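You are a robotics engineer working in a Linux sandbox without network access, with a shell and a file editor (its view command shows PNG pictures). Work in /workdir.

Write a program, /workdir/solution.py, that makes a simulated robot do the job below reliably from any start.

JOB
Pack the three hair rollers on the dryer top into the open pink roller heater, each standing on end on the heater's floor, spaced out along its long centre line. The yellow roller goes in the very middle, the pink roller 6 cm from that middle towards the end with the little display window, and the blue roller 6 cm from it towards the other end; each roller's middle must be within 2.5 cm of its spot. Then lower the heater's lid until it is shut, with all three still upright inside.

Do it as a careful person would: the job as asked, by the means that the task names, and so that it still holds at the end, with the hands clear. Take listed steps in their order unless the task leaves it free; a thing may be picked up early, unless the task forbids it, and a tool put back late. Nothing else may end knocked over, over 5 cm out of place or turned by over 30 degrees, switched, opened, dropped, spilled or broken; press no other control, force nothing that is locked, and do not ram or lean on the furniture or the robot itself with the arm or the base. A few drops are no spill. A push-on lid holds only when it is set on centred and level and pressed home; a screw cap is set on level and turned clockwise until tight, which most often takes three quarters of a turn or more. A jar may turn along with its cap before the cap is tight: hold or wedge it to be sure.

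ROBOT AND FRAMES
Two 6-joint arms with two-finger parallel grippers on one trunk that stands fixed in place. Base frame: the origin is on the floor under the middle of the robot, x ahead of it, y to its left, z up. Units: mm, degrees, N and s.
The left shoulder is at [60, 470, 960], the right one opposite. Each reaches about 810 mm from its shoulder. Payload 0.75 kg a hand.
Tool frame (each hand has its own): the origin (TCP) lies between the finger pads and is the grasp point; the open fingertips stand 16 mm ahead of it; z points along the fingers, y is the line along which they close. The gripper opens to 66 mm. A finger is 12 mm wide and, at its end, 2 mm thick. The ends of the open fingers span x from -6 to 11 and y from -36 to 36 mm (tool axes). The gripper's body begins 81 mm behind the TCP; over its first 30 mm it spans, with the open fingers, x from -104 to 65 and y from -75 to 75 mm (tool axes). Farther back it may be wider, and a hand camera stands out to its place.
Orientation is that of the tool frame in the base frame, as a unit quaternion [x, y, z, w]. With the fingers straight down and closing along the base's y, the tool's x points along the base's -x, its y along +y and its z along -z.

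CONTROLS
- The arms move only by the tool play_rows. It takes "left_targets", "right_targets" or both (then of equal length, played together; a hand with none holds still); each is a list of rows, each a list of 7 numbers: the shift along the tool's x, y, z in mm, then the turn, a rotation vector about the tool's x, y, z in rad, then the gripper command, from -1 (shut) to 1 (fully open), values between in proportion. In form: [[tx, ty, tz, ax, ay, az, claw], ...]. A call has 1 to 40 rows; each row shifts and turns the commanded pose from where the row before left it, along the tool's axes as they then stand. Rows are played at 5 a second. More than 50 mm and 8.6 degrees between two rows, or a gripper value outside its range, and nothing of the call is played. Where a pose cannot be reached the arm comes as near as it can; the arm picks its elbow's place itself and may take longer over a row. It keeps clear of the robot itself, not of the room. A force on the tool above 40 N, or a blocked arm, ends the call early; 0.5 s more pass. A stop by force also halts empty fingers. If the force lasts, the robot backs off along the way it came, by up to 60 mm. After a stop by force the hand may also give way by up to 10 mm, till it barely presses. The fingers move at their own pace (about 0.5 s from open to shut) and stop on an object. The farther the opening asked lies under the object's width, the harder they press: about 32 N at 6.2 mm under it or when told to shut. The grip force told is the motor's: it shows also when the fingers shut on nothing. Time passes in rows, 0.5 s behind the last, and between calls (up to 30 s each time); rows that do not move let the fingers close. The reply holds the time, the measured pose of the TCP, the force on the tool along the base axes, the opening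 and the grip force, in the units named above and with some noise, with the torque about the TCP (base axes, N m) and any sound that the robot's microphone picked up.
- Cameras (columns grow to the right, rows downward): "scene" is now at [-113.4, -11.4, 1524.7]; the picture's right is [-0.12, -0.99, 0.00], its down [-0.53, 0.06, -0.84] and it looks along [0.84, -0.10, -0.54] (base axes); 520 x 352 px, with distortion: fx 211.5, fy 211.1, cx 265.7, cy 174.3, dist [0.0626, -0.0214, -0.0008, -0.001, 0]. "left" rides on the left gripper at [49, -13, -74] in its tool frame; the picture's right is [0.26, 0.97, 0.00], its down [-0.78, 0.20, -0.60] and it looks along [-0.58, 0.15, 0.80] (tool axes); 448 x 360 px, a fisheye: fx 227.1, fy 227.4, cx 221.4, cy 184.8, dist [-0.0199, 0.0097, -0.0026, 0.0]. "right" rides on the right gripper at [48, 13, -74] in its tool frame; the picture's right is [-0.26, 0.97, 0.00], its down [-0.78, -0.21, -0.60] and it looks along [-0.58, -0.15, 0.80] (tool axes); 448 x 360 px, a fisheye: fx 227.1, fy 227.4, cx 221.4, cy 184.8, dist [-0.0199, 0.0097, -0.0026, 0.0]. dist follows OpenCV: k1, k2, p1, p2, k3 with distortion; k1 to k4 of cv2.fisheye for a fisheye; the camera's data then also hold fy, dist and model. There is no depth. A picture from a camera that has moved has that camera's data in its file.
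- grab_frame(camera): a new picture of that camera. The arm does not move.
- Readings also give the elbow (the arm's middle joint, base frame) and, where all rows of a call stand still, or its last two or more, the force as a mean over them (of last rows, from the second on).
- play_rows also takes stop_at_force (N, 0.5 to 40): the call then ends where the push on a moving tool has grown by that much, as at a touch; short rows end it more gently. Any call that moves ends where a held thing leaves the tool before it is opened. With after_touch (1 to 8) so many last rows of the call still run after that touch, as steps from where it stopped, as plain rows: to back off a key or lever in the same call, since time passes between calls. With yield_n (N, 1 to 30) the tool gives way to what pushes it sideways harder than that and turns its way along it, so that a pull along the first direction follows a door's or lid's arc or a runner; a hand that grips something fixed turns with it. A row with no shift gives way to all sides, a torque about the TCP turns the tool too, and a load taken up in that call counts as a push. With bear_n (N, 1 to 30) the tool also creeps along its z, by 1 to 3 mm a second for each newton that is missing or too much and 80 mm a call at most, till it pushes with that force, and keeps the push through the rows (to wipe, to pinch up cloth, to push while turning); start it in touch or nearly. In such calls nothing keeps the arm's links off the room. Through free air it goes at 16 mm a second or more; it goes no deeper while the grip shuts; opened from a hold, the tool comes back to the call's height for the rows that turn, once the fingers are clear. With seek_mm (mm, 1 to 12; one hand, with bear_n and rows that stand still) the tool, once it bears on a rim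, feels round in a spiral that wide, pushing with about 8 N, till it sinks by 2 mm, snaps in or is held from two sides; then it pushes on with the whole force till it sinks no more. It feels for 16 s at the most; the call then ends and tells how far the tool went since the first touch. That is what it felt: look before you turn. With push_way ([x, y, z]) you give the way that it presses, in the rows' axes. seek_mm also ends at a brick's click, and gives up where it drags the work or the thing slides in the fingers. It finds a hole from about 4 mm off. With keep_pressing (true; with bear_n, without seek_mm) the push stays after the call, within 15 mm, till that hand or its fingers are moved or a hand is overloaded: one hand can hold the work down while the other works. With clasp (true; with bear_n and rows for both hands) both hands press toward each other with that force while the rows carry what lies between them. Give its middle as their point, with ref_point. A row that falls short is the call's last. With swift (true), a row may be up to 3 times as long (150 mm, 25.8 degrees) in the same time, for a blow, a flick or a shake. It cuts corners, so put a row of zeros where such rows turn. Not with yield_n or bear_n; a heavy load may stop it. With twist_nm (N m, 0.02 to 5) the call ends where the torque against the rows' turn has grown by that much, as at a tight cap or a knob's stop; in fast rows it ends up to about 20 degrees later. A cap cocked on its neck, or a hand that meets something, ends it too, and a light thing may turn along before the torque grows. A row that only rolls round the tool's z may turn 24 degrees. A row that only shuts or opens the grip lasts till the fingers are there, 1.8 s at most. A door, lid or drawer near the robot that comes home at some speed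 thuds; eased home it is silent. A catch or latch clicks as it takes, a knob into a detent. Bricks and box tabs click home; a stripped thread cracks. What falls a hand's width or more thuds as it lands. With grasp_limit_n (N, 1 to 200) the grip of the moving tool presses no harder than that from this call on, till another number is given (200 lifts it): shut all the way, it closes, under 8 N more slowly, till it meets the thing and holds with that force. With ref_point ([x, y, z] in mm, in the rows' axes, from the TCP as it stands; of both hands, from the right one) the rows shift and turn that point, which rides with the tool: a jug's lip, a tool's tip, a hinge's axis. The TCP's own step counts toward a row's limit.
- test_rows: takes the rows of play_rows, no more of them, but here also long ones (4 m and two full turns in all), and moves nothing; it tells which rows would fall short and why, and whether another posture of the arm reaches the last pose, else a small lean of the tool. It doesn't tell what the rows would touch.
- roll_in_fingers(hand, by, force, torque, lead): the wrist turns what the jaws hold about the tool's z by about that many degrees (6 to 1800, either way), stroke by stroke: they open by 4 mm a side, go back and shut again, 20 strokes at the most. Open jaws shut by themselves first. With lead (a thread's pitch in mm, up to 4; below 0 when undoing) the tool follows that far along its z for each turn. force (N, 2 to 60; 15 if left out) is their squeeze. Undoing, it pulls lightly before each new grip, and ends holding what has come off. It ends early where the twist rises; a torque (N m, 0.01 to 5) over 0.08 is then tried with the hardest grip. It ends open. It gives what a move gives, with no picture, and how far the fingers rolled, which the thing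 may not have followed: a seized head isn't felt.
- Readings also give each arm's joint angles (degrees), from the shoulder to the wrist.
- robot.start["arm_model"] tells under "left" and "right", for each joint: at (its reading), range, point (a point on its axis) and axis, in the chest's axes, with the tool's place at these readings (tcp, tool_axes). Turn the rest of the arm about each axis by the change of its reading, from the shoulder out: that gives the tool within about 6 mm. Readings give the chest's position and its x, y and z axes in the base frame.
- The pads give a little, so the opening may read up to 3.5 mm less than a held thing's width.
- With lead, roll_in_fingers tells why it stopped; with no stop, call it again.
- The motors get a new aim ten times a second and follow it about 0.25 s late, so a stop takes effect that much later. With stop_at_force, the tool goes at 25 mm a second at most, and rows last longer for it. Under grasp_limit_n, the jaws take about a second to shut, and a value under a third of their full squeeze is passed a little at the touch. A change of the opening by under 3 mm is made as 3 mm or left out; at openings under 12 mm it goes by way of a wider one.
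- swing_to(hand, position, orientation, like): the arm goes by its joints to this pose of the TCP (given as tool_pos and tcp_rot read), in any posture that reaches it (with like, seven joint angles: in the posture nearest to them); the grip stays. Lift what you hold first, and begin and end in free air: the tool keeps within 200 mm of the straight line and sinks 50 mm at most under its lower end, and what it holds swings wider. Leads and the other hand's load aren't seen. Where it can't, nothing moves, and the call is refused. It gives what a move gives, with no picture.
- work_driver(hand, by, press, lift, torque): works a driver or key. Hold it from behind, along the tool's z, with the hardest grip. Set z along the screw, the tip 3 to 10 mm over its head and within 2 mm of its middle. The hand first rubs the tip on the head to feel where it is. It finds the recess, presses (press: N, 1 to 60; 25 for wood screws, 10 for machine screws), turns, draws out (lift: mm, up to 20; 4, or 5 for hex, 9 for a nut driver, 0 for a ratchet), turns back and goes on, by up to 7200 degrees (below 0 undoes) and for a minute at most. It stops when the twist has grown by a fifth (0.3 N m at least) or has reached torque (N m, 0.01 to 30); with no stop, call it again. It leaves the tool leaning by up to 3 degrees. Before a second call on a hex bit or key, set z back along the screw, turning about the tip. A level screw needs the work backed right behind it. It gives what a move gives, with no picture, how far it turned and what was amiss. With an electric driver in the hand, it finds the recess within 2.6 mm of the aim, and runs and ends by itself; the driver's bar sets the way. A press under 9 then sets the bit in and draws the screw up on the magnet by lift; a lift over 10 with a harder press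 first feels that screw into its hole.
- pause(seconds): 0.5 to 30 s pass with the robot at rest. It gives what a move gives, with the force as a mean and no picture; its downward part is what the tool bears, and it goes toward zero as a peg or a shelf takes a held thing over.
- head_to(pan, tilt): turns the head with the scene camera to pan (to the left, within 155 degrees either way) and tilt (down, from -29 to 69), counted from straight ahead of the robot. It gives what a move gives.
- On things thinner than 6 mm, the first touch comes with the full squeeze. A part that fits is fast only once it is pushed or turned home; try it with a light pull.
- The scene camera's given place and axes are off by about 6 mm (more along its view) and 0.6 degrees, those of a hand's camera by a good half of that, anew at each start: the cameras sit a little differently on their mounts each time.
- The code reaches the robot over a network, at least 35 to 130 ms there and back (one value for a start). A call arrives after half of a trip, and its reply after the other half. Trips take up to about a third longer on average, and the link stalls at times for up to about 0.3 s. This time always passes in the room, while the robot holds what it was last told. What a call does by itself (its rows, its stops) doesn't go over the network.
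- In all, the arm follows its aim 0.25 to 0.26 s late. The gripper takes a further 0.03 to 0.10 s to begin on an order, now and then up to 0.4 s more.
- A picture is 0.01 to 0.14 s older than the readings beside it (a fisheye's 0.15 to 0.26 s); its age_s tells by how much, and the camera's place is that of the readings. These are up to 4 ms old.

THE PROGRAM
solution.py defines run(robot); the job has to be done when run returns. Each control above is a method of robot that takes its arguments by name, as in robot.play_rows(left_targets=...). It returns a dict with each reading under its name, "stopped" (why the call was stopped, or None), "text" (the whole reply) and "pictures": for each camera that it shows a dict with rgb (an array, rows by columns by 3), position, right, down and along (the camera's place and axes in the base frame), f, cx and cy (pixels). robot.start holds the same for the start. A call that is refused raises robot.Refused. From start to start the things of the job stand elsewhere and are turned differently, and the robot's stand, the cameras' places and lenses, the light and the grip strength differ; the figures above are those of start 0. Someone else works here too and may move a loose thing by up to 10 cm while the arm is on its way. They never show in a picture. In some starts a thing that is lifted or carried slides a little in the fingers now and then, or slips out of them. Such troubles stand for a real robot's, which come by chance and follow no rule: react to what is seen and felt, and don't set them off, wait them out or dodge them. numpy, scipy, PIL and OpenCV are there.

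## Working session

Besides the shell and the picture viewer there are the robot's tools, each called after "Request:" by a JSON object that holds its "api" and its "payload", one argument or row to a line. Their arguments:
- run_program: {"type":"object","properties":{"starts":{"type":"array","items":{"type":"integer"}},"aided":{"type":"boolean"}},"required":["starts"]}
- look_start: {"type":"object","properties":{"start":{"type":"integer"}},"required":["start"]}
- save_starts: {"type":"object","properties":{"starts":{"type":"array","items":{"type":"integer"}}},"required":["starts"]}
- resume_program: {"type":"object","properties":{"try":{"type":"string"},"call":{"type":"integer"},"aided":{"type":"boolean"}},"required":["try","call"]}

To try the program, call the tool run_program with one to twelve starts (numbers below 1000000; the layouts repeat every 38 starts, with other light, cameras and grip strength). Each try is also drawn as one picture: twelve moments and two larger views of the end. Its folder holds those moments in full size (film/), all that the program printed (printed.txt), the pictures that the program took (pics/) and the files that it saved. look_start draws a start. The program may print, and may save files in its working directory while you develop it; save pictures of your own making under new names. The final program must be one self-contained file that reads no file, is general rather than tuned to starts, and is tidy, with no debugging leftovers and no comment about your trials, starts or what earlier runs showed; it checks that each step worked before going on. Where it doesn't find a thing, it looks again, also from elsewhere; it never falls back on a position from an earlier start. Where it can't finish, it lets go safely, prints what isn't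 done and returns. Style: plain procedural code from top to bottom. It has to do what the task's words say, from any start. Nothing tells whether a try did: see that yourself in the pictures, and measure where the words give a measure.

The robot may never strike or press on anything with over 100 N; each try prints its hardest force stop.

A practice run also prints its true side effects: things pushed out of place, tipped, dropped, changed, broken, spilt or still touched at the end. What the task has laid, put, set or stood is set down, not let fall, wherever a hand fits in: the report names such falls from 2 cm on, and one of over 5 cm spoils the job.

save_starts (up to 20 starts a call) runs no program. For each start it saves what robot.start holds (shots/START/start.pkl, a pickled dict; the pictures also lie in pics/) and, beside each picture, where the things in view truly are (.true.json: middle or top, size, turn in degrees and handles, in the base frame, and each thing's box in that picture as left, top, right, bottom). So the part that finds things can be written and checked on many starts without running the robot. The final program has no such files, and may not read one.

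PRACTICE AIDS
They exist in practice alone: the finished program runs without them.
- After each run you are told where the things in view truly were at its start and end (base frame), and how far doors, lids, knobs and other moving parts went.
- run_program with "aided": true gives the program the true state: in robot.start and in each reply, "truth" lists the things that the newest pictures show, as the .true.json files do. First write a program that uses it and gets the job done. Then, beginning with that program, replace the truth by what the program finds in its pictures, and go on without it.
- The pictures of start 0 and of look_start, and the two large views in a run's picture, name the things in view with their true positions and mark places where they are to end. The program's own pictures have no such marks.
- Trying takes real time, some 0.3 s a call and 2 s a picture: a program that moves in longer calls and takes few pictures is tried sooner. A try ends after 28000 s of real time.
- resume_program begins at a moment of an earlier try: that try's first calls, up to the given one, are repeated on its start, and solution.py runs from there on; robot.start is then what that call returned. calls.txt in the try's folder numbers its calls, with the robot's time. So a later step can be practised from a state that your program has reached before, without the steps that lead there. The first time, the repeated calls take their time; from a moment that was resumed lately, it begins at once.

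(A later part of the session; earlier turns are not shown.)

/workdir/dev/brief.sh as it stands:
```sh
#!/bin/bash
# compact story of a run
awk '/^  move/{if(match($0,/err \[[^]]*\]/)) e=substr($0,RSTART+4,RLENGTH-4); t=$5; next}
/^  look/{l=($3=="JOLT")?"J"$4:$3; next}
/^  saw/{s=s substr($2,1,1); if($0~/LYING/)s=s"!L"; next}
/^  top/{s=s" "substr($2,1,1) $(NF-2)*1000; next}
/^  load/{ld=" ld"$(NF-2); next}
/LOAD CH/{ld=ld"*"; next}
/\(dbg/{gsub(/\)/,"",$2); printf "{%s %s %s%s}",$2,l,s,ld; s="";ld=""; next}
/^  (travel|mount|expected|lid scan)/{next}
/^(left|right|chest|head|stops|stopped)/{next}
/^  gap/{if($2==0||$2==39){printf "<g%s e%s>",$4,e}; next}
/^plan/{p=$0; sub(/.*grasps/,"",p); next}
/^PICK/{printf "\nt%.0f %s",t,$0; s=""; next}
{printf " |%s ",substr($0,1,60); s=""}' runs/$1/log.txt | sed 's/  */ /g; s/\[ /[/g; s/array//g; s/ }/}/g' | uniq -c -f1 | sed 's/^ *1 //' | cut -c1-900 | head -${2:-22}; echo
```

Request:
{"api": "run_program", "payload": {
  "starts": [112,113,114,115,116,117,118,119,120,121,122,123]
}}

```text
start 112: the program ran to its end; ended at 325 s after 131 calls; force stops 9, the hardest at 40 N; side effects: none; picture: runs/027_start112/film.png
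truly, at the start (base frame, mm): hair roller middle [437.0, 266.0, 945.0], turned -39.0 degrees; hair roller middle [653.0, -66.0, 945.0], turned 172.0 degrees; hair roller middle [410.0, -120.0, 945.0], turned -141.0 degrees; roller heater lid middle [556.0, 40.0, 1067.0], turned to 100.0 degrees (shut 0.0, open 100.0); lip balm middle [600.0, 220.0, 948.0], turned -90.0 degrees
truly, at the end (base frame, mm): roller heater lid middle [486.0, 40.0, 1010.0], turned to -0.0 degrees (shut 0.0, open 100.0); lip balm middle [600.0, 220.0, 948.0], turned -90.0 degrees; roller heater start button middle [414.0, -35.0, 955.0], slid to -0.0 (shut 0.0, open 3.0)
truly, parts that move: roller heater lid turns from 0 (shut) to 100 (open) degrees: 100 at the start, -0 to 100 on the way, -0 at the end; roller heater start button slides from 0 (shut) to 3 (open) mm: -0 at the start, -0 to -0 on the way, -0 at the end; dryer cycle dial turns from 0 (shut) to 240 (open) degrees: 0 at the start, 0 to 0 on the way, 0 at the end; dryer heat dial turns from 0 (shut) to 110 (open) degrees: 110 at the start, 110 to 110 on the way, 110 at the end; dryer lint screen slides from 0 (shut) to 200 (open) mm: -0 at the start, -0 to -0 on the way, -0 at the end; dryer start button slides from 0 (shut) to 3 (open) mm: -0 at the start, -0 to -0 on the way, -0 at the end; dryer door turns from 0 (shut) to 88 (open) degrees: -0 at the start, -0 to -0 on the way, -0 at the end; washer start button slides from 0 (shut) to 3 (open) mm: -0 at the start, -0 to -0 on the way, -0 at the end
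The pink roller stands 8 mm from its spot.
The blue roller stands 9 mm from its spot.
The yellow roller stands 4 mm from its spot.
The lid is shut.

start 113: the program ran to its end; ended at 264 s after 98 calls; force stops 0; side effects: none; picture: runs/027_start113/film.png
truly, at the start (base frame, mm): hair roller middle [380.0, 130.0, 945.0], turned 44.0 degrees; hair roller middle [608.0, -159.0, 945.0], turned -16.0 degrees; hair roller middle [439.0, -156.0, 945.0], turned -89.0 degrees; roller heater lid middle [556.0, -10.0, 1067.0], turned to 100.0 degrees (shut 0.0, open 100.0); washer lid middle [570.0, 702.0, 910.0], turned to -0.0 degrees (shut 0.0, open 100.0)
truly, at the end (base frame, mm): hair roller middle [491.0, 42.0, 961.0], turned 110.0 degrees; hair roller middle [490.0, -9.0, 961.0], turned -52.0 degrees; hair roller middle [491.0, -60.0, 961.0], turned -138.0 degrees; roller heater lid middle [486.0, -10.0, 1010.0], turned to -0.0 degrees (shut 0.0, open 100.0); roller heater start button middle [414.0, -85.0, 955.0], slid to -0.0 (shut 0.0, open 3.0); washer lid middle [570.0, 702.0, 910.0], turned to -0.0 degrees (shut 0.0, open 100.0)
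truly, parts that move: roller heater lid turns from 0 (shut) to 100 (open) degrees: 100 at the start, -0 to 100 on the way, -0 at the end; washer lid turns from 0 (shut) to 100 (open) degrees: -0 at the start, -0 to -0 on the way, -0 at the end; roller heater start button slides from 0 (shut) to 3 (open) mm: -0 at the start, -0 to -0 on the way, -0 at the end; dryer heat dial turns from 0 (shut) to 110 (open) degrees: 110 at the start, 110 to 110 on the way, 110 at the end; dryer cycle dial turns from 0 (shut) to 240 (open) degrees: 0 at the start, 0 to 0 on the way, 0 at the end; dryer lint screen slides from 0 (shut) to 200 (open) mm: -0 at the start, -0 to -0 on the way, -0 at the end; dryer start button slides from 0 (shut) to 3 (open) mm: -0 at the start, -0 to -0 on the way, -0 at the end
The pink roller stands 8 mm from its spot.
The blue roller stands 10 mm from its spot.
The yellow roller stands 0 mm from its spot.
The lid is shut.

start 114: the program ran to its end; ended at 296 s after 111 calls; force stops 2, the hardest at 40 N; side effects: none; picture: runs/027_start114/film.png
truly, at the start (base frame, mm): hair roller middle [421.0, 104.0, 945.0], turned 24.0 degrees; hair roller middle [695.0, -182.0, 945.0], turned -101.0 degrees; hair roller middle [414.0, -295.0, 945.0], turned -48.0 degrees; roller heater lid middle [606.0, -110.0, 1067.0], turned to 100.0 degrees (shut 0.0, open 100.0); roller heater start button middle [464.0, -185.0, 955.0], slid to -0.0 (shut 0.0, open 3.0); washer lid middle [620.0, 602.0, 910.0], turned to -0.0 degrees (shut 0.0, open 100.0)
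truly, at the end (base frame, mm): hair roller middle [544.0, -54.0, 961.0], turned -14.0 degrees; hair roller middle [546.0, -111.0, 961.0], turned -54.0 degrees; roller heater lid middle [536.0, -110.0, 1010.0], turned to -0.0 degrees (shut 0.0, open 100.0); roller heater start button middle [464.0, -185.0, 955.0], slid to -0.0 (shut 0.0, open 3.0); washer lid middle [620.0, 602.0, 910.0], turned to -0.0 degrees (shut 0.0, open 100.0)
truly, parts that move: roller heater lid turns from 0 (shut) to 100 (open) degrees: 100 at the start, -0 to 100 on the way, -0 at the end; roller heater start button slides from 0 (shut) to 3 (open) mm: -0 at the start, -0 to -0 on the way, -0 at the end; washer lid turns from 0 (shut) to 100 (open) degrees: -0 at the start, -0 to -0 on the way, -0 at the end; dryer lint screen slides from 0 (shut) to 200 (open) mm: -0 at the start, -0 to -0 on the way, -0 at the end; dryer heat dial turns from 0 (shut) to 110 (open) degrees: 110 at the start, 110 to 110 on the way, 110 at the end; dryer start button slides from 0 (shut) to 3 (open) mm: -0 at the start, -0 to -0 on the way, -0 at the end; dryer cycle dial turns from 0 (shut) to 240 (open) degrees: 0 at the start, 0 to 0 on the way, 0 at the end; dryer door turns from 0 (shut) to 88 (open) degrees: -0 at the start, -0 to -0 on the way, -0 at the end
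The pink roller stands 6 mm from its spot.
The blue roller stands 8 mm from its spot.
The yellow roller stands 6 mm from its spot.
The lid is shut.

start 115: the program ran to its end; ended at 409 s after 154 calls; force stops 0; side effects: none; picture: runs/027_start115/film.png
truly, at the start (base frame, mm): hair roller middle [423.0, 85.0, 945.0], turned -2.0 degrees; hair roller middle [430.0, -307.0, 945.0], turned -85.0 degrees; roller heater lid middle [606.0, -110.0, 1067.0], turned to 100.0 degrees (shut 0.0, open 100.0); roller heater start button middle [464.0, -185.0, 955.0], slid to -0.0 (shut 0.0, open 3.0); washer lid middle [620.0, 602.0, 910.0], turned to -0.0 degrees (shut 0.0, open 100.0)
truly, at the end (base frame, mm): hair roller middle [547.0, -58.0, 961.0], turned -19.0 degrees; hair roller middle [542.0, -110.0, 961.0], turned -72.0 degrees; hair roller middle [541.0, -161.0, 961.0], turned -119.0 degrees; roller heater lid middle [536.0, -110.0, 1010.0], turned to -0.0 degrees (shut 0.0, open 100.0); roller heater start button middle [464.0, -185.0, 955.0], slid to -0.0 (shut 0.0, open 3.0); washer lid middle [620.0, 602.0, 910.0], turned to -0.0 degrees (shut 0.0, open 100.0)
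truly, parts that move: roller heater lid turns from 0 (shut) to 100 (open) degrees: 100 at the start, -0 to 100 on the way, -0 at the end; roller heater start button slides from 0 (shut) to 3 (open) mm: -0 at the start, -0 to -0 on the way, -0 at the end; washer lid turns from 0 (shut) to 100 (open) degrees: -0 at the start, -0 to -0 on the way, -0 at the end; dryer lint screen slides from 0 (shut) to 200 (open) mm: -0 at the start, -0 to -0 on the way, -0 at the end; dryer heat dial turns from 0 (shut) to 110 (open) degrees: 110 at the start, 110 to 110 on the way, 110 at the end; dryer start button slides from 0 (shut) to 3 (open) mm: -0 at the start, -0 to -0 on the way, -0 at the end; dryer cycle dial turns from 0 (shut) to 240 (open) degrees: 0 at the start, 0 to 0 on the way, 0 at the end
The pink roller stands 9 mm from its spot.
The blue roller stands 8 mm from its spot.
The yellow roller stands 2 mm from its spot.
The lid is shut.

start 116: the program ran to its end; ended at 301 s after 119 calls; force stops 0; side effects: none; picture: runs/027_start116/film.png
truly, at the start (base frame, mm): hair roller middle [521.0, 118.0, 945.0], turned 87.0 degrees; hair roller middle [634.0, -236.0, 945.0], turned 65.0 degrees; hair roller middle [553.0, -300.0, 945.0], turned 4.0 degrees; roller heater lid middle [606.0, -110.0, 1067.0], turned to 100.0 degrees (shut 0.0, open 100.0); roller heater start button middle [464.0, -185.0, 955.0], slid to -0.0 (shut 0.0, open 3.0); washer lid middle [620.0, 602.0, 910.0], turned to -0.0 degrees (shut 0.0, open 100.0)
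truly, at the end (base frame, mm): hair roller middle [545.0, -58.0, 961.0], turned 40.0 degrees; roller heater lid middle [536.0, -110.0, 1010.0], turned to -0.0 degrees (shut 0.0, open 100.0); roller heater start button middle [464.0, -185.0, 955.0], slid to -0.0 (shut 0.0, open 3.0); washer lid middle [620.0, 602.0, 910.0], turned to -0.0 degrees (shut 0.0, open 100.0)
truly, parts that move: roller heater lid turns from 0 (shut) to 100 (open) degrees: 100 at the start, -0 to 100 on the way, -0 at the end; roller heater start button slides from 0 (shut) to 3 (open) mm: -0 at the start, -0 to -0 on the way, -0 at the end; washer lid turns from 0 (shut) to 100 (open) degrees: -0 at the start, -0 to -0 on the way, -0 at the end; dryer cycle dial turns from 0 (shut) to 240 (open) degrees: 0 at the start, 0 to 0 on the way, 0 at the end; washer start button slides from 0 (shut) to 3 (open) mm: -0 at the start, -0 to -0 on the way, -0 at the end; dryer heat dial turns from 0 (shut) to 110 (open) degrees: 110 at the start, 110 to 110 on the way, 110 at the end; dryer lint screen slides from 0 (shut) to 200 (open) mm: -0 at the start, -0 to -0 on the way, -0 at the end; dryer start button slides from 0 (shut) to 3 (open) mm: -0 at the start, -0 to -0 on the way, -0 at the end
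The pink roller stands 7 mm from its spot.
The blue roller stands 8 mm from its spot.
The yellow roller stands 2 mm from its spot.
The lid is shut.

start 117: the program ran to its end; ended at 385 s after 149 calls; force stops 0; side effects: none; picture: runs/027_start117/film.png
truly, at the start (base frame, mm): hair roller middle [508.0, 209.0, 945.0], turned 57.0 degrees; hair roller middle [597.0, -57.0, 945.0], turned 111.0 degrees; hair roller middle [393.0, -153.0, 945.0], turned -177.0 degrees; roller heater lid middle [556.0, 40.0, 1067.0], turned to 100.0 degrees (shut 0.0, open 100.0); lip balm middle [600.0, 220.0, 948.0], turned -90.0 degrees
truly, at the end (base frame, mm): roller heater lid middle [486.0, 40.0, 1010.0], turned to -0.0 degrees (shut 0.0, open 100.0); lip balm middle [600.0, 220.0, 948.0], turned -90.0 degrees
truly, parts that move: roller heater lid turns from 0 (shut) to 100 (open) degrees: 100 at the start, -0 to 100 on the way, -0 at the end; roller heater start button slides from 0 (shut) to 3 (open) mm: -0 at the start, -0 to -0 on the way, -0 at the end; dryer cycle dial turns from 0 (shut) to 240 (open) degrees: 0 at the start, 0 to 0 on the way, 0 at the end; dryer heat dial turns from 0 (shut) to 110 (open) degrees: 110 at the start, 110 to 110 on the way, 110 at the end; washer start button slides from 0 (shut) to 3 (open) mm: -0 at the start, -0 to -0 on the way, -0 at the end; dryer lint screen slides from 0 (shut) to 200 (open) mm: -0 at the start, -0 to -0 on the way, -0 at the end; dryer door turns from 0 (shut) to 88 (open) degrees: -0 at the start, -0 to -0 on the way, -0 at the end; dryer start button slides from 0 (shut) to 3 (open) mm: -0 at the start, -0 to -0 on the way, -0 at the end
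The pink roller stands 8 mm from its spot.
The blue roller stands 10 mm from its spot.
The yellow roller stands 4 mm from its spot.
The lid is shut.

start 118: the program ran to its end; ended at 522 s after 181 calls; force stops 0; side effects: none; picture: runs/027_start118/film.png
truly, at the start (base frame, mm): hair roller middle [433.0, 108.0, 945.0], turned -26.0 degrees; hair roller middle [581.0, -253.0, 945.0], turned -7.0 degrees; hair roller middle [462.0, -295.0, 945.0], turned 136.0 degrees; roller heater lid middle [606.0, -110.0, 1067.0], turned to 100.0 degrees (shut 0.0, open 100.0); roller heater start button middle [464.0, -185.0, 955.0], slid to -0.0 (shut 0.0, open 3.0); washer lid middle [620.0, 602.0, 910.0], turned to -0.0 degrees (shut 0.0, open 100.0)
truly, at the end (base frame, mm): hair roller middle [545.0, -54.0, 961.0], turned -63.0 degrees; hair roller middle [541.0, -162.0, 961.0], turned 103.0 degrees; roller heater lid middle [536.0, -110.0, 1010.0], turned to -0.0 degrees (shut 0.0, open 100.0); roller heater start button middle [464.0, -185.0, 955.0], slid to -0.0 (shut 0.0, open 3.0); washer lid middle [620.0, 602.0, 910.0], turned to -0.0 degrees (shut 0.0, open 100.0)
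truly, parts that move: roller heater lid turns from 0 (shut) to 100 (open) degrees: 100 at the start, -0 to 100 on the way, -0 at the end; roller heater start button slides from 0 (shut) to 3 (open) mm: -0 at the start, -0 to -0 on the way, -0 at the end; washer lid turns from 0 (shut) to 100 (open) degrees: -0 at the start, -0 to -0 on the way, -0 at the end; dryer heat dial turns from 0 (shut) to 110 (open) degrees: 110 at the start, 110 to 110 on the way, 110 at the end; dryer cycle dial turns from 0 (shut) to 240 (open) degrees: 0 at the start, 0 to 0 on the way, 0 at the end; dryer lint screen slides from 0 (shut) to 200 (open) mm: -0 at the start, -0 to -0 on the way, -0 at the end; dryer start button slides from 0 (shut) to 3 (open) mm: -0 at the start, -0 to -0 on the way, -0 at the end
Not every roller is seen on its spot under the lid, so the lid is opened again.
The pink roller stands 6 mm from its spot.
The blue roller stands 8 mm from its spot.
The yellow roller stands 0 mm from its spot.
The lid is shut.

start 119: the program ran to its end; ended at 610 s after 212 calls; force stops 0; side effects: none; picture: runs/027_start119/film.png
truly, at the start (base frame, mm): hair roller middle [533.0, 31.0, 945.0], turned -142.0 degrees; hair roller middle [409.0, -277.0, 945.0], turned 173.0 degrees; roller heater lid middle [606.0, -110.0, 1067.0], turned to 100.0 degrees (shut 0.0, open 100.0); roller heater start button middle [464.0, -185.0, 955.0], slid to -0.0 (shut 0.0, open 3.0); washer lid middle [620.0, 602.0, 910.0], turned to -0.0 degrees (shut 0.0, open 100.0)
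truly, at the end (base frame, mm): hair roller middle [541.0, -58.0, 961.0], turned -171.0 degrees; hair roller middle [539.0, -165.0, 961.0], turned 134.0 degrees; roller heater lid middle [536.0, -110.0, 1010.0], turned to -0.0 degrees (shut 0.0, open 100.0); roller heater start button middle [464.0, -185.0, 955.0], slid to -0.0 (shut 0.0, open 3.0); washer lid middle [620.0, 602.0, 910.0], turned to -0.0 degrees (shut 0.0, open 100.0)
truly, parts that move: roller heater lid turns from 0 (shut) to 100 (open) degrees: 100 at the start, -0 to 100 on the way, -0 at the end; roller heater start button slides from 0 (shut) to 3 (open) mm: -0 at the start, -0 to -0 on the way, -0 at the end; washer lid turns from 0 (shut) to 100 (open) degrees: -0 at the start, -0 to -0 on the way, -0 at the end; dryer lint screen slides from 0 (shut) to 200 (open) mm: -0 at the start, -0 to -0 on the way, -0 at the end; dryer heat dial turns from 0 (shut) to 110 (open) degrees: 110 at the start, 110 to 110 on the way, 110 at the end; dryer start button slides from 0 (shut) to 3 (open) mm: -0 at the start, -0 to -0 on the way, -0 at the end; dryer cycle dial turns from 0 (shut) to 240 (open) degrees: 0 at the start, 0 to 0 on the way, 0 at the end; dryer door turns from 0 (shut) to 88 (open) degrees: -0 at the start, -0 to -0 on the way, -0 at the end
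Not every roller is seen on its spot under the lid, so the lid is opened again.
The pink roller stands 8 mm from its spot.
The blue roller stands 4 mm from its spot.
The yellow roller stands 2 mm from its spot.
The lid is shut.

start 120: the program ran to its end; ended at 379 s after 131 calls; force stops 0; side effects: none; picture: runs/027_start120/film.png
truly, at the start (base frame, mm): hair roller middle [526.0, 173.0, 945.0], turned -20.0 degrees; hair roller middle [431.0, -98.0, 945.0], turned -71.0 degrees; roller heater lid middle [556.0, 40.0, 1067.0], turned to 100.0 degrees (shut 0.0, open 100.0); lip balm middle [600.0, 220.0, 948.0], turned -90.0 degrees
truly, at the end (base frame, mm): roller heater lid middle [486.0, 40.0, 1010.0], turned to -0.0 degrees (shut 0.0, open 100.0); lip balm middle [600.0, 220.0, 948.0], turned -90.0 degrees
truly, parts that move: roller heater lid turns from 0 (shut) to 100 (open) degrees: 100 at the start, -0 to 100 on the way, -0 at the end; roller heater start button slides from 0 (shut) to 3 (open) mm: -0 at the start, -0 to -0 on the way, -0 at the end; dryer lint screen slides from 0 (shut) to 200 (open) mm: -0 at the start, -0 to -0 on the way, -0 at the end; dryer heat dial turns from 0 (shut) to 110 (open) degrees: 110 at the start, 110 to 110 on the way, 110 at the end; dryer start button slides from 0 (shut) to 3 (open) mm: -0 at the start, -0 to -0 on the way, -0 at the end; dryer cycle dial turns from 0 (shut) to 240 (open) degrees: 0 at the start, 0 to 0 on the way, 0 at the end; dryer door turns from 0 (shut) to 88 (open) degrees: -0 at the start, -0 to -0 on the way, -0 at the end; washer start button slides from 0 (shut) to 3 (open) mm: -0 at the start, -0 to -0 on the way, -0 at the end
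The pink roller stands 8 mm from its spot.
The blue roller stands 8 mm from its spot.
The yellow roller stands 4 mm from its spot.
The lid is shut.

start 121: the program ran to its end; ended at 320 s after 112 calls; force stops 0; side effects: none; picture: runs/027_start121/film.png
truly, at the start (base frame, mm): hair roller middle [372.0, 249.0, 945.0], turned -56.0 degrees; hair roller middle [654.0, -82.0, 945.0], turned -34.0 degrees; hair roller middle [572.0, -132.0, 945.0], turned -90.0 degrees; roller heater lid middle [556.0, 40.0, 1067.0], turned to 100.0 degrees (shut 0.0, open 100.0); lip balm middle [600.0, 220.0, 948.0], turned -90.0 degrees
truly, at the end (base frame, mm): roller heater lid middle [486.0, 40.0, 1010.0], turned to -0.0 degrees (shut 0.0, open 100.0); lip balm middle [600.0, 220.0, 948.0], turned -90.0 degrees
truly, parts that move: roller heater lid turns from 0 (shut) to 100 (open) degrees: 100 at the start, -0 to 100 on the way, -0 at the end; roller heater start button slides from 0 (shut) to 3 (open) mm: -0 at the start, -0 to -0 on the way, -0 at the end; dryer heat dial turns from 0 (shut) to 110 (open) degrees: 110 at the start, 110 to 110 on the way, 110 at the end; dryer cycle dial turns from 0 (shut) to 240 (open) degrees: 0 at the start, 0 to 0 on the way, 0 at the end; dryer lint screen slides from 0 (shut) to 200 (open) mm: -0 at the start, -0 to -0 on the way, -0 at the end; dryer start button slides from 0 (shut) to 3 (open) mm: -0 at the start, -0 to -0 on the way, -0 at the end; dryer door turns from 0 (shut) to 88 (open) degrees: -0 at the start, -0 to -0 on the way, -0 at the end; washer start button slides from 0 (shut) to 3 (open) mm: -0 at the start, -0 to -0 on the way, -0 at the end
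The pink roller stands 10 mm from its spot.
The blue roller stands 8 mm from its spot.
The yellow roller stands 0 mm from its spot.
The lid is shut.

start 122: the program ran to its end; ended at 414 s after 157 calls; force stops 12, the hardest at 40 N; side effects: none; picture: runs/027_start122/film.png
truly, at the start (base frame, mm): hair roller middle [357.0, 166.0, 945.0], turned 136.0 degrees; hair roller middle [589.0, -104.0, 945.0], turned -178.0 degrees; hair roller middle [455.0, -145.0, 945.0], turned 98.0 degrees; roller heater lid middle [556.0, 40.0, 1067.0], turned to 100.0 degrees (shut 0.0, open 100.0); lip balm middle [600.0, 220.0, 948.0], turned -90.0 degrees
truly, at the end (base frame, mm): hair roller middle [492.0, 93.0, 961.0], turned -169.0 degrees; roller heater top [490.0, 40.0, 931.0], turned -90.0 degrees; hair roller middle [490.0, 38.0, 961.0], turned -118.0 degrees; hair roller middle [495.0, -11.0, 961.0], turned 76.0 degrees; roller heater lid middle [486.0, 40.0, 1010.0], turned to -0.0 degrees (shut 0.0, open 100.0); roller heater start button middle [414.0, -35.0, 955.0], slid to -0.0 (shut 0.0, open 3.0); lip balm middle [600.0, 220.0, 948.0], turned -90.0 degrees
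truly, parts that move: roller heater lid turns from 0 (shut) to 100 (open) degrees: 100 at the start, -0 to 100 on the way, -0 at the end; roller heater start button slides from 0 (shut) to 3 (open) mm: -0 at the start, -0 to -0 on the way, -0 at the end; dryer heat dial turns from 0 (shut) to 110 (open) degrees: 110 at the start, 110 to 110 on the way, 110 at the end; dryer cycle dial turns from 0 (shut) to 240 (open) degrees: 0 at the start, 0 to 0 on the way, 0 at the end; dryer lint screen slides from 0 (shut) to 200 (open) mm: -0 at the start, -0 to -0 on the way, -0 at the end; dryer door turns from 0 (shut) to 88 (open) degrees: -0 at the start, -0 to -0 on the way, -0 at the end; dryer start button slides from 0 (shut) to 3 (open) mm: -0 at the start, -0 to -0 on the way, -0 at the end
The pink roller stands 6 mm from its spot.
The blue roller stands 10 mm from its spot.
The yellow roller stands 2 mm from its spot.
The lid is shut.

start 123: the program ran to its end; ended at 365 s after 131 calls; force stops 2, the hardest at 40 N; side effects: none; picture: runs/027_start123/film.png
truly, at the start (base frame, mm): hair roller middle [430.0, 190.0, 945.0], turned -86.0 degrees; hair roller middle [656.0, -26.0, 945.0], turned -119.0 degrees; hair roller middle [531.0, -125.0, 945.0], turned 30.0 degrees; roller heater lid middle [556.0, 40.0, 1067.0], turned to 100.0 degrees (shut 0.0, open 100.0); lip balm middle [600.0, 220.0, 948.0], turned -90.0 degrees
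truly, at the end (base frame, mm): roller heater lid middle [486.0, 40.0, 1010.0], turned to -0.0 degrees (shut 0.0, open 100.0); lip balm middle [600.0, 220.0, 948.0], turned -90.0 degrees
truly, parts that move: roller heater lid turns from 0 (shut) to 100 (open) degrees: 100 at the start, -0 to 100 on the way, -0 at the end; roller heater start button slides from 0 (shut) to 3 (open) mm: -0 at the start, -0 to -0 on the way, -0 at the end; dryer lint screen slides from 0 (shut) to 200 (open) mm: -0 at the start, -0 to -0 on the way, -0 at the end; dryer heat dial turns from 0 (shut) to 110 (open) degrees: 110 at the start, 110 to 110 on the way, 110 at the end; dryer start button slides from 0 (shut) to 3 (open) mm: -0 at the start, -0 to -0 on the way, -0 at the end; dryer cycle dial turns from 0 (shut) to 240 (open) degrees: 0 at the start, 0 to 0 on the way, 0 at the end; dryer door turns from 0 (shut) to 88 (open) degrees: -0 at the start, -0 to -0 on the way, -0 at the end; washer start button slides from 0 (shut) to 3 (open) mm: -0 at the start, -0 to -0 on the way, -0 at the end
The pink roller stands 8 mm from its spot.
The blue roller stands 11 mm from its spot.
The yellow roller stands 6 mm from its spot.
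The lid is shut.
```

```bash
cd /workdir && for s in 118 119; do bash dev/brief.sh 027_start$s | tail -n 4 | cut -c1-800; done
```

```text
t126 PICK blue right 25 [0.4 0.2 -0.9] 50 [-77.2 -186.3 29.3] e0{17 95/102 by}{18 66/70 by}<g29.6 e[0.4 0.9 0.1]>{19 78/85 y ld0.28} |setting 5.3 (([0., -52., 16.]), -10, 0) {20 70/70 py ld0.23}{21 37/38 p ld0.35}<g39.4 e[1. 0.4 2.4]>{22 97/97 bp}
t166 PICK yellow right 40 [0.3 0.5 -0.8] 50 [43.1 -142.3 29.7] e0{23 114/122 y}{24 63/86 y}<g29.0 e[0.5 -1.4 0.4]>{25 56/61 ld0.33} |setting 4.7 (([0., 0., 16.]), 0, 0) {26 89/89 bp ld0.16}{27 22/23 bp ld0.14}<g38.9 e[1.3 1. 1.9]>{28 97/100 bpy}{29 147/151 bpy}{30 93/113 p} | LID 7 {31 100/136}<g0.0 e[0.6 0.5 -0.9]> | pressed, short by 4.1 | LID 2 {32 90/138}{33 79/88 p19.5 b20.9 y14.1}{34 112/117 p15.8 b22.4 y13.6}{35 86/97 p19.7 b18.6 y13.1}{36 79/83 p12.8 b21.7 y13.6}<g0.3 e[-0.5 0.7 0.5]> | LID 30 {37 80/105}{38 142/173} | LID 99 {39 91/125}
t374 PICK yellow right 25 [0.4 0. -0.9] 41 [-24. 14. 46.] e6{40 111/114 y}{41 78/89 y}<g28.4 e[-1.1 0.5 1.1]>{42 70/70 bp ld0.15} |setting 6.5 (([0., 0., 16.]), 40, 0) {43 91/93 bp ld0.16}{44 71/71 b ld0.17}<g39.4 e[-0.6 -0.1 2.4]>{45 102/103 by}{46 143/150 bpy}{47 78/112 p} | LID 8 {48 97/137}<g0.0 e[-0.6 -0.7 -0.7]> | pressed, short by 3.0 | LID 2 {49 93/143}{50 79/89 p20.5 b21.8 y24.6}

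t180 PICK yellow right 75 [-0.1 1. -0.3] 37 [94.5 -65. 31. ] e0 |scene [540.7 -109.5 912.4 -0.9] 186 195 {25 J39/88 bpy} |scene [539.7 -110.6 912.9 -0.6] 183 195 {26 J24/66 bpy}<g28.5 e[-0.4 1. -0.6]> |scene [542. -109.5 911.7 -0. ] 176 195 {27 J37/100 bp ld0.50} |setting -1.0 (([25., -170., 0.]), 90, 0) {28 32/47 ld0.23}{29 35/59 ld0.20}<g38.7 e[1. 0.3 1.9]>{30 62/114 y}
t230 PICK yellow right 25 [0.4 0.2 -0.9] 50 [26.3 -166.9 30.3] e0{31 25/30 y}{32 0/0 y}<g30.7 e[1.4 -0.1 1. ]>{33 0/0 b ld0.27} |setting 5.0 (([5., 0., 16.]), 40, 0) {34 90/91 bp ld0.26}{35 63/64 b ld0.23}<g38.7 e[-0.1 1.8 2.2]>{36 113/113 by}{37 127/143 by}{38 112/113 bpy}{39 84/109 bpy} | LID 8 {40 98/138}<g0.0 e[-0.7 0.8 -1.1]> | pressed, short by 2.2 | LID 0 {41 102/135}{42 87/88 p16.7 b23.1 y24.9}{43 107/120 p13.7 b24.4 y27.2}{44 97/97 p15.8 b18.8 y23.4}{45 82/82 p11.3 b23.7 y29.1}<g0.0 e[-0.3 -0.4 1.1]> | LID 29 {46 76/106}{47 136/168} | LID 101 {48 82/118}
t460 PICK yellow right 20 [0.3 -0.1 -0.9] 37 [-18. -18. 46.] e0{49 99/101 bpy}{50 62/67 y}<g29.4 e[-0.4 0.7 -0.1]>{51 79/79 p ld0.51*} |setting 7.5 (([0., 0., 16.]), 40, 0) {52 74/77 bp ld0.28}{53 79/79 b ld0.34}<g39.4 e[0.5 -0.7 2. ]>{54 86/90 bpy}{55 127/142 by}{56 113/114 bpy}{57 59/81 bpy} | LID 9 {58 98/139}<g0.6 e[-0.1 0.8 -1.1]> | pressed, short by 1.5 | LID 1 {59 96/136}{60 87/88 p16.6 b20.9 y30.1}
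```

```bash
cd /workdir && for s in 112 122; do echo == $s; grep -B1 -A1 "STOPPED" runs/027_start$s/log.txt | sed 's/dq \[[^]]*\]//; s/the force on the tool passed its limit a\?//; s/STOPPED stopped in/STOP/' | cut -c1-140; done
```

```text
== 112
  (dbg 8)
STOP row 4 (left hand):  57.9 [-51.1  48.3  24.9  23.   91.  -56.5] [-15.8, 20.6, -13.0]
  move left 12 t 61.3 at [ 2.7 51.1 97.3] err [ 1.  -1.   1.3]  gap 30.1 F [20.9, -24.4, 6.4]
--
  (dbg 14)
STOP row 17 (left hand):  98.0 [-56.6  59.   21.3  27.5  71.2 -47.7] [-2.0, 3.1, -1.5]
STOP row 4 (left hand):  99.3 [-56.6  58.6  21.7  28.   70.9 -47.8] [5.7, -9.4, 3.7]
STOP row 3 (left hand):  100.8 [-56.6  58.3  22.7  27.9  70.4 -48. ] [-2.7, 4.7, -2.0]
STOP row 3 (left hand):  101.7 [-56.6  57.4  24.8  28.3  69.6 -48.5] [-15.1, 23.2, -6.9]
  move left 3 t 103.3 at [  7.6 -51.9  89. ] err [ 1.1  0.1 -7. ]  gap 30.1 F [-19.7, 31.7, -9.4]
--
  (dbg 15)
STOP row 2 (left hand):  106.1 [-56.6  57.9  23.7  27.8  69.4 -48.5] [-9.5, 14.8, -7.4]
STOP row 6 (left hand):  107.8 [-56.6  58.   25.1  28.5  68.5 -49.6] [13.2, -19.9, 6.7]
STOP row 7 (left hand):  109.6 [-56.6  57.1  26.8  28.2  67.9 -49.5] [-8.2, 12.0, -6.2]
  move left 2 t 111.0 at [  7.3 -51.8  83.9] err [0.8 0.3 2.8]  gap 30.1 F [4.4, -7.4, 7.7]
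STOP row 3 (left hand):  112.1 [-56.6  56.5  28.3  28.9  66.8 -50.1] [-5.4, 8.4, -2.4]
  move left 5 t 114.1 at [  8.2 -52.5  73.4] err [ 1.8 -0.4  1.3]  gap 30.1 F [9.8, -15.0, 12.9]
== 122
  (dbg 6)
STOP row 4 (left hand):  44.9 [-48.9  50.2  21.4  19.4  96.3 -57. ] [-16.5, 19.6, -13.9]
STOP row 4 (left hand):  46.3 [-48.9  50.2  21.8  19.6  95.9 -57. ] [-17.5, 21.2, -14.3]
STOP row 4 (left hand):  47.7 [-48.6  49.7  24.   19.6  94.2 -57.5] [-14.1, 15.6, -11.3]
  move left 12 t 51.1 at [ 0.1 51.7 93.5] err [-0.9 -0.3 -1.6]  gap 29.4 F [23.1, -26.8, 7.4]
--
  travel 2 vias, demand (22, 2, 0.15)
STOP row 9 (left hand):  176.8 [-67.6  49.2  20.9  26.6  86.8 -54.2] [1.3, -3.5, 3.8]
  move left 9 t 179.6 at [ -9.  -46.8 165.2] err [-1.1  1.9  0.8]  gap 30.4 F [2.2, -6.1, 8.0]
--
  (dbg 22)
STOP row 5 (left hand):  187.1 [-52.7  58.1  23.4  17.9  71.5 -37.3] [-19.8, 25.6, -10.1]
STOP row 5 (left hand):  188.6 [-52.6  58.   24.3  17.9  70.4 -37.7] [-3.3, 5.0, -4.4]
STOP row 3 (left hand):  189.8 [-52.6  57.9  24.7  17.8  70.1 -37.7] [-3.9, 4.0, -1.1]
STOP row 4 (left hand):  191.1 [-52.6  57.5  25.7  18.2  69.5 -38.4] [-5.7, 5.2, -2.2]
  move left 2 t 192.6 at [  6.5 -54.3  83.3] err [-0.1 -0.4 -0.4]  gap 30.4 F [-5.6, 6.4, -9.7]
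STOP row 3 (left hand):  193.8 [-52.6  57.3  26.4  18.1  69.  -37.9] [-13.7, 15.9, -8.7]
STOP row 6 (left hand):  195.6 [-52.5  57.1  27.6  18.7  67.6 -39. ] [-8.4, 11.0, -3.8]
  gap 39 -> 39.3 0.1
--
  (dbg 33)
STOP row 5 (left hand):  297.6 [-53.7  52.5  20.8  25.9  86.6 -53.4] [-16.7, 23.2, -13.9]
STOP row 4 (left hand):  299.0 [-53.7  52.1  21.3  25.9  86.4 -53.6] [-19.2, 25.7, -13.9]
  move left 12 t 302.4 at [ 2.4 -2.9 94.6] err [ 0.2 -2.2 -2.9]  gap 30.1 F [20.7, -29.3, 7.2]
```

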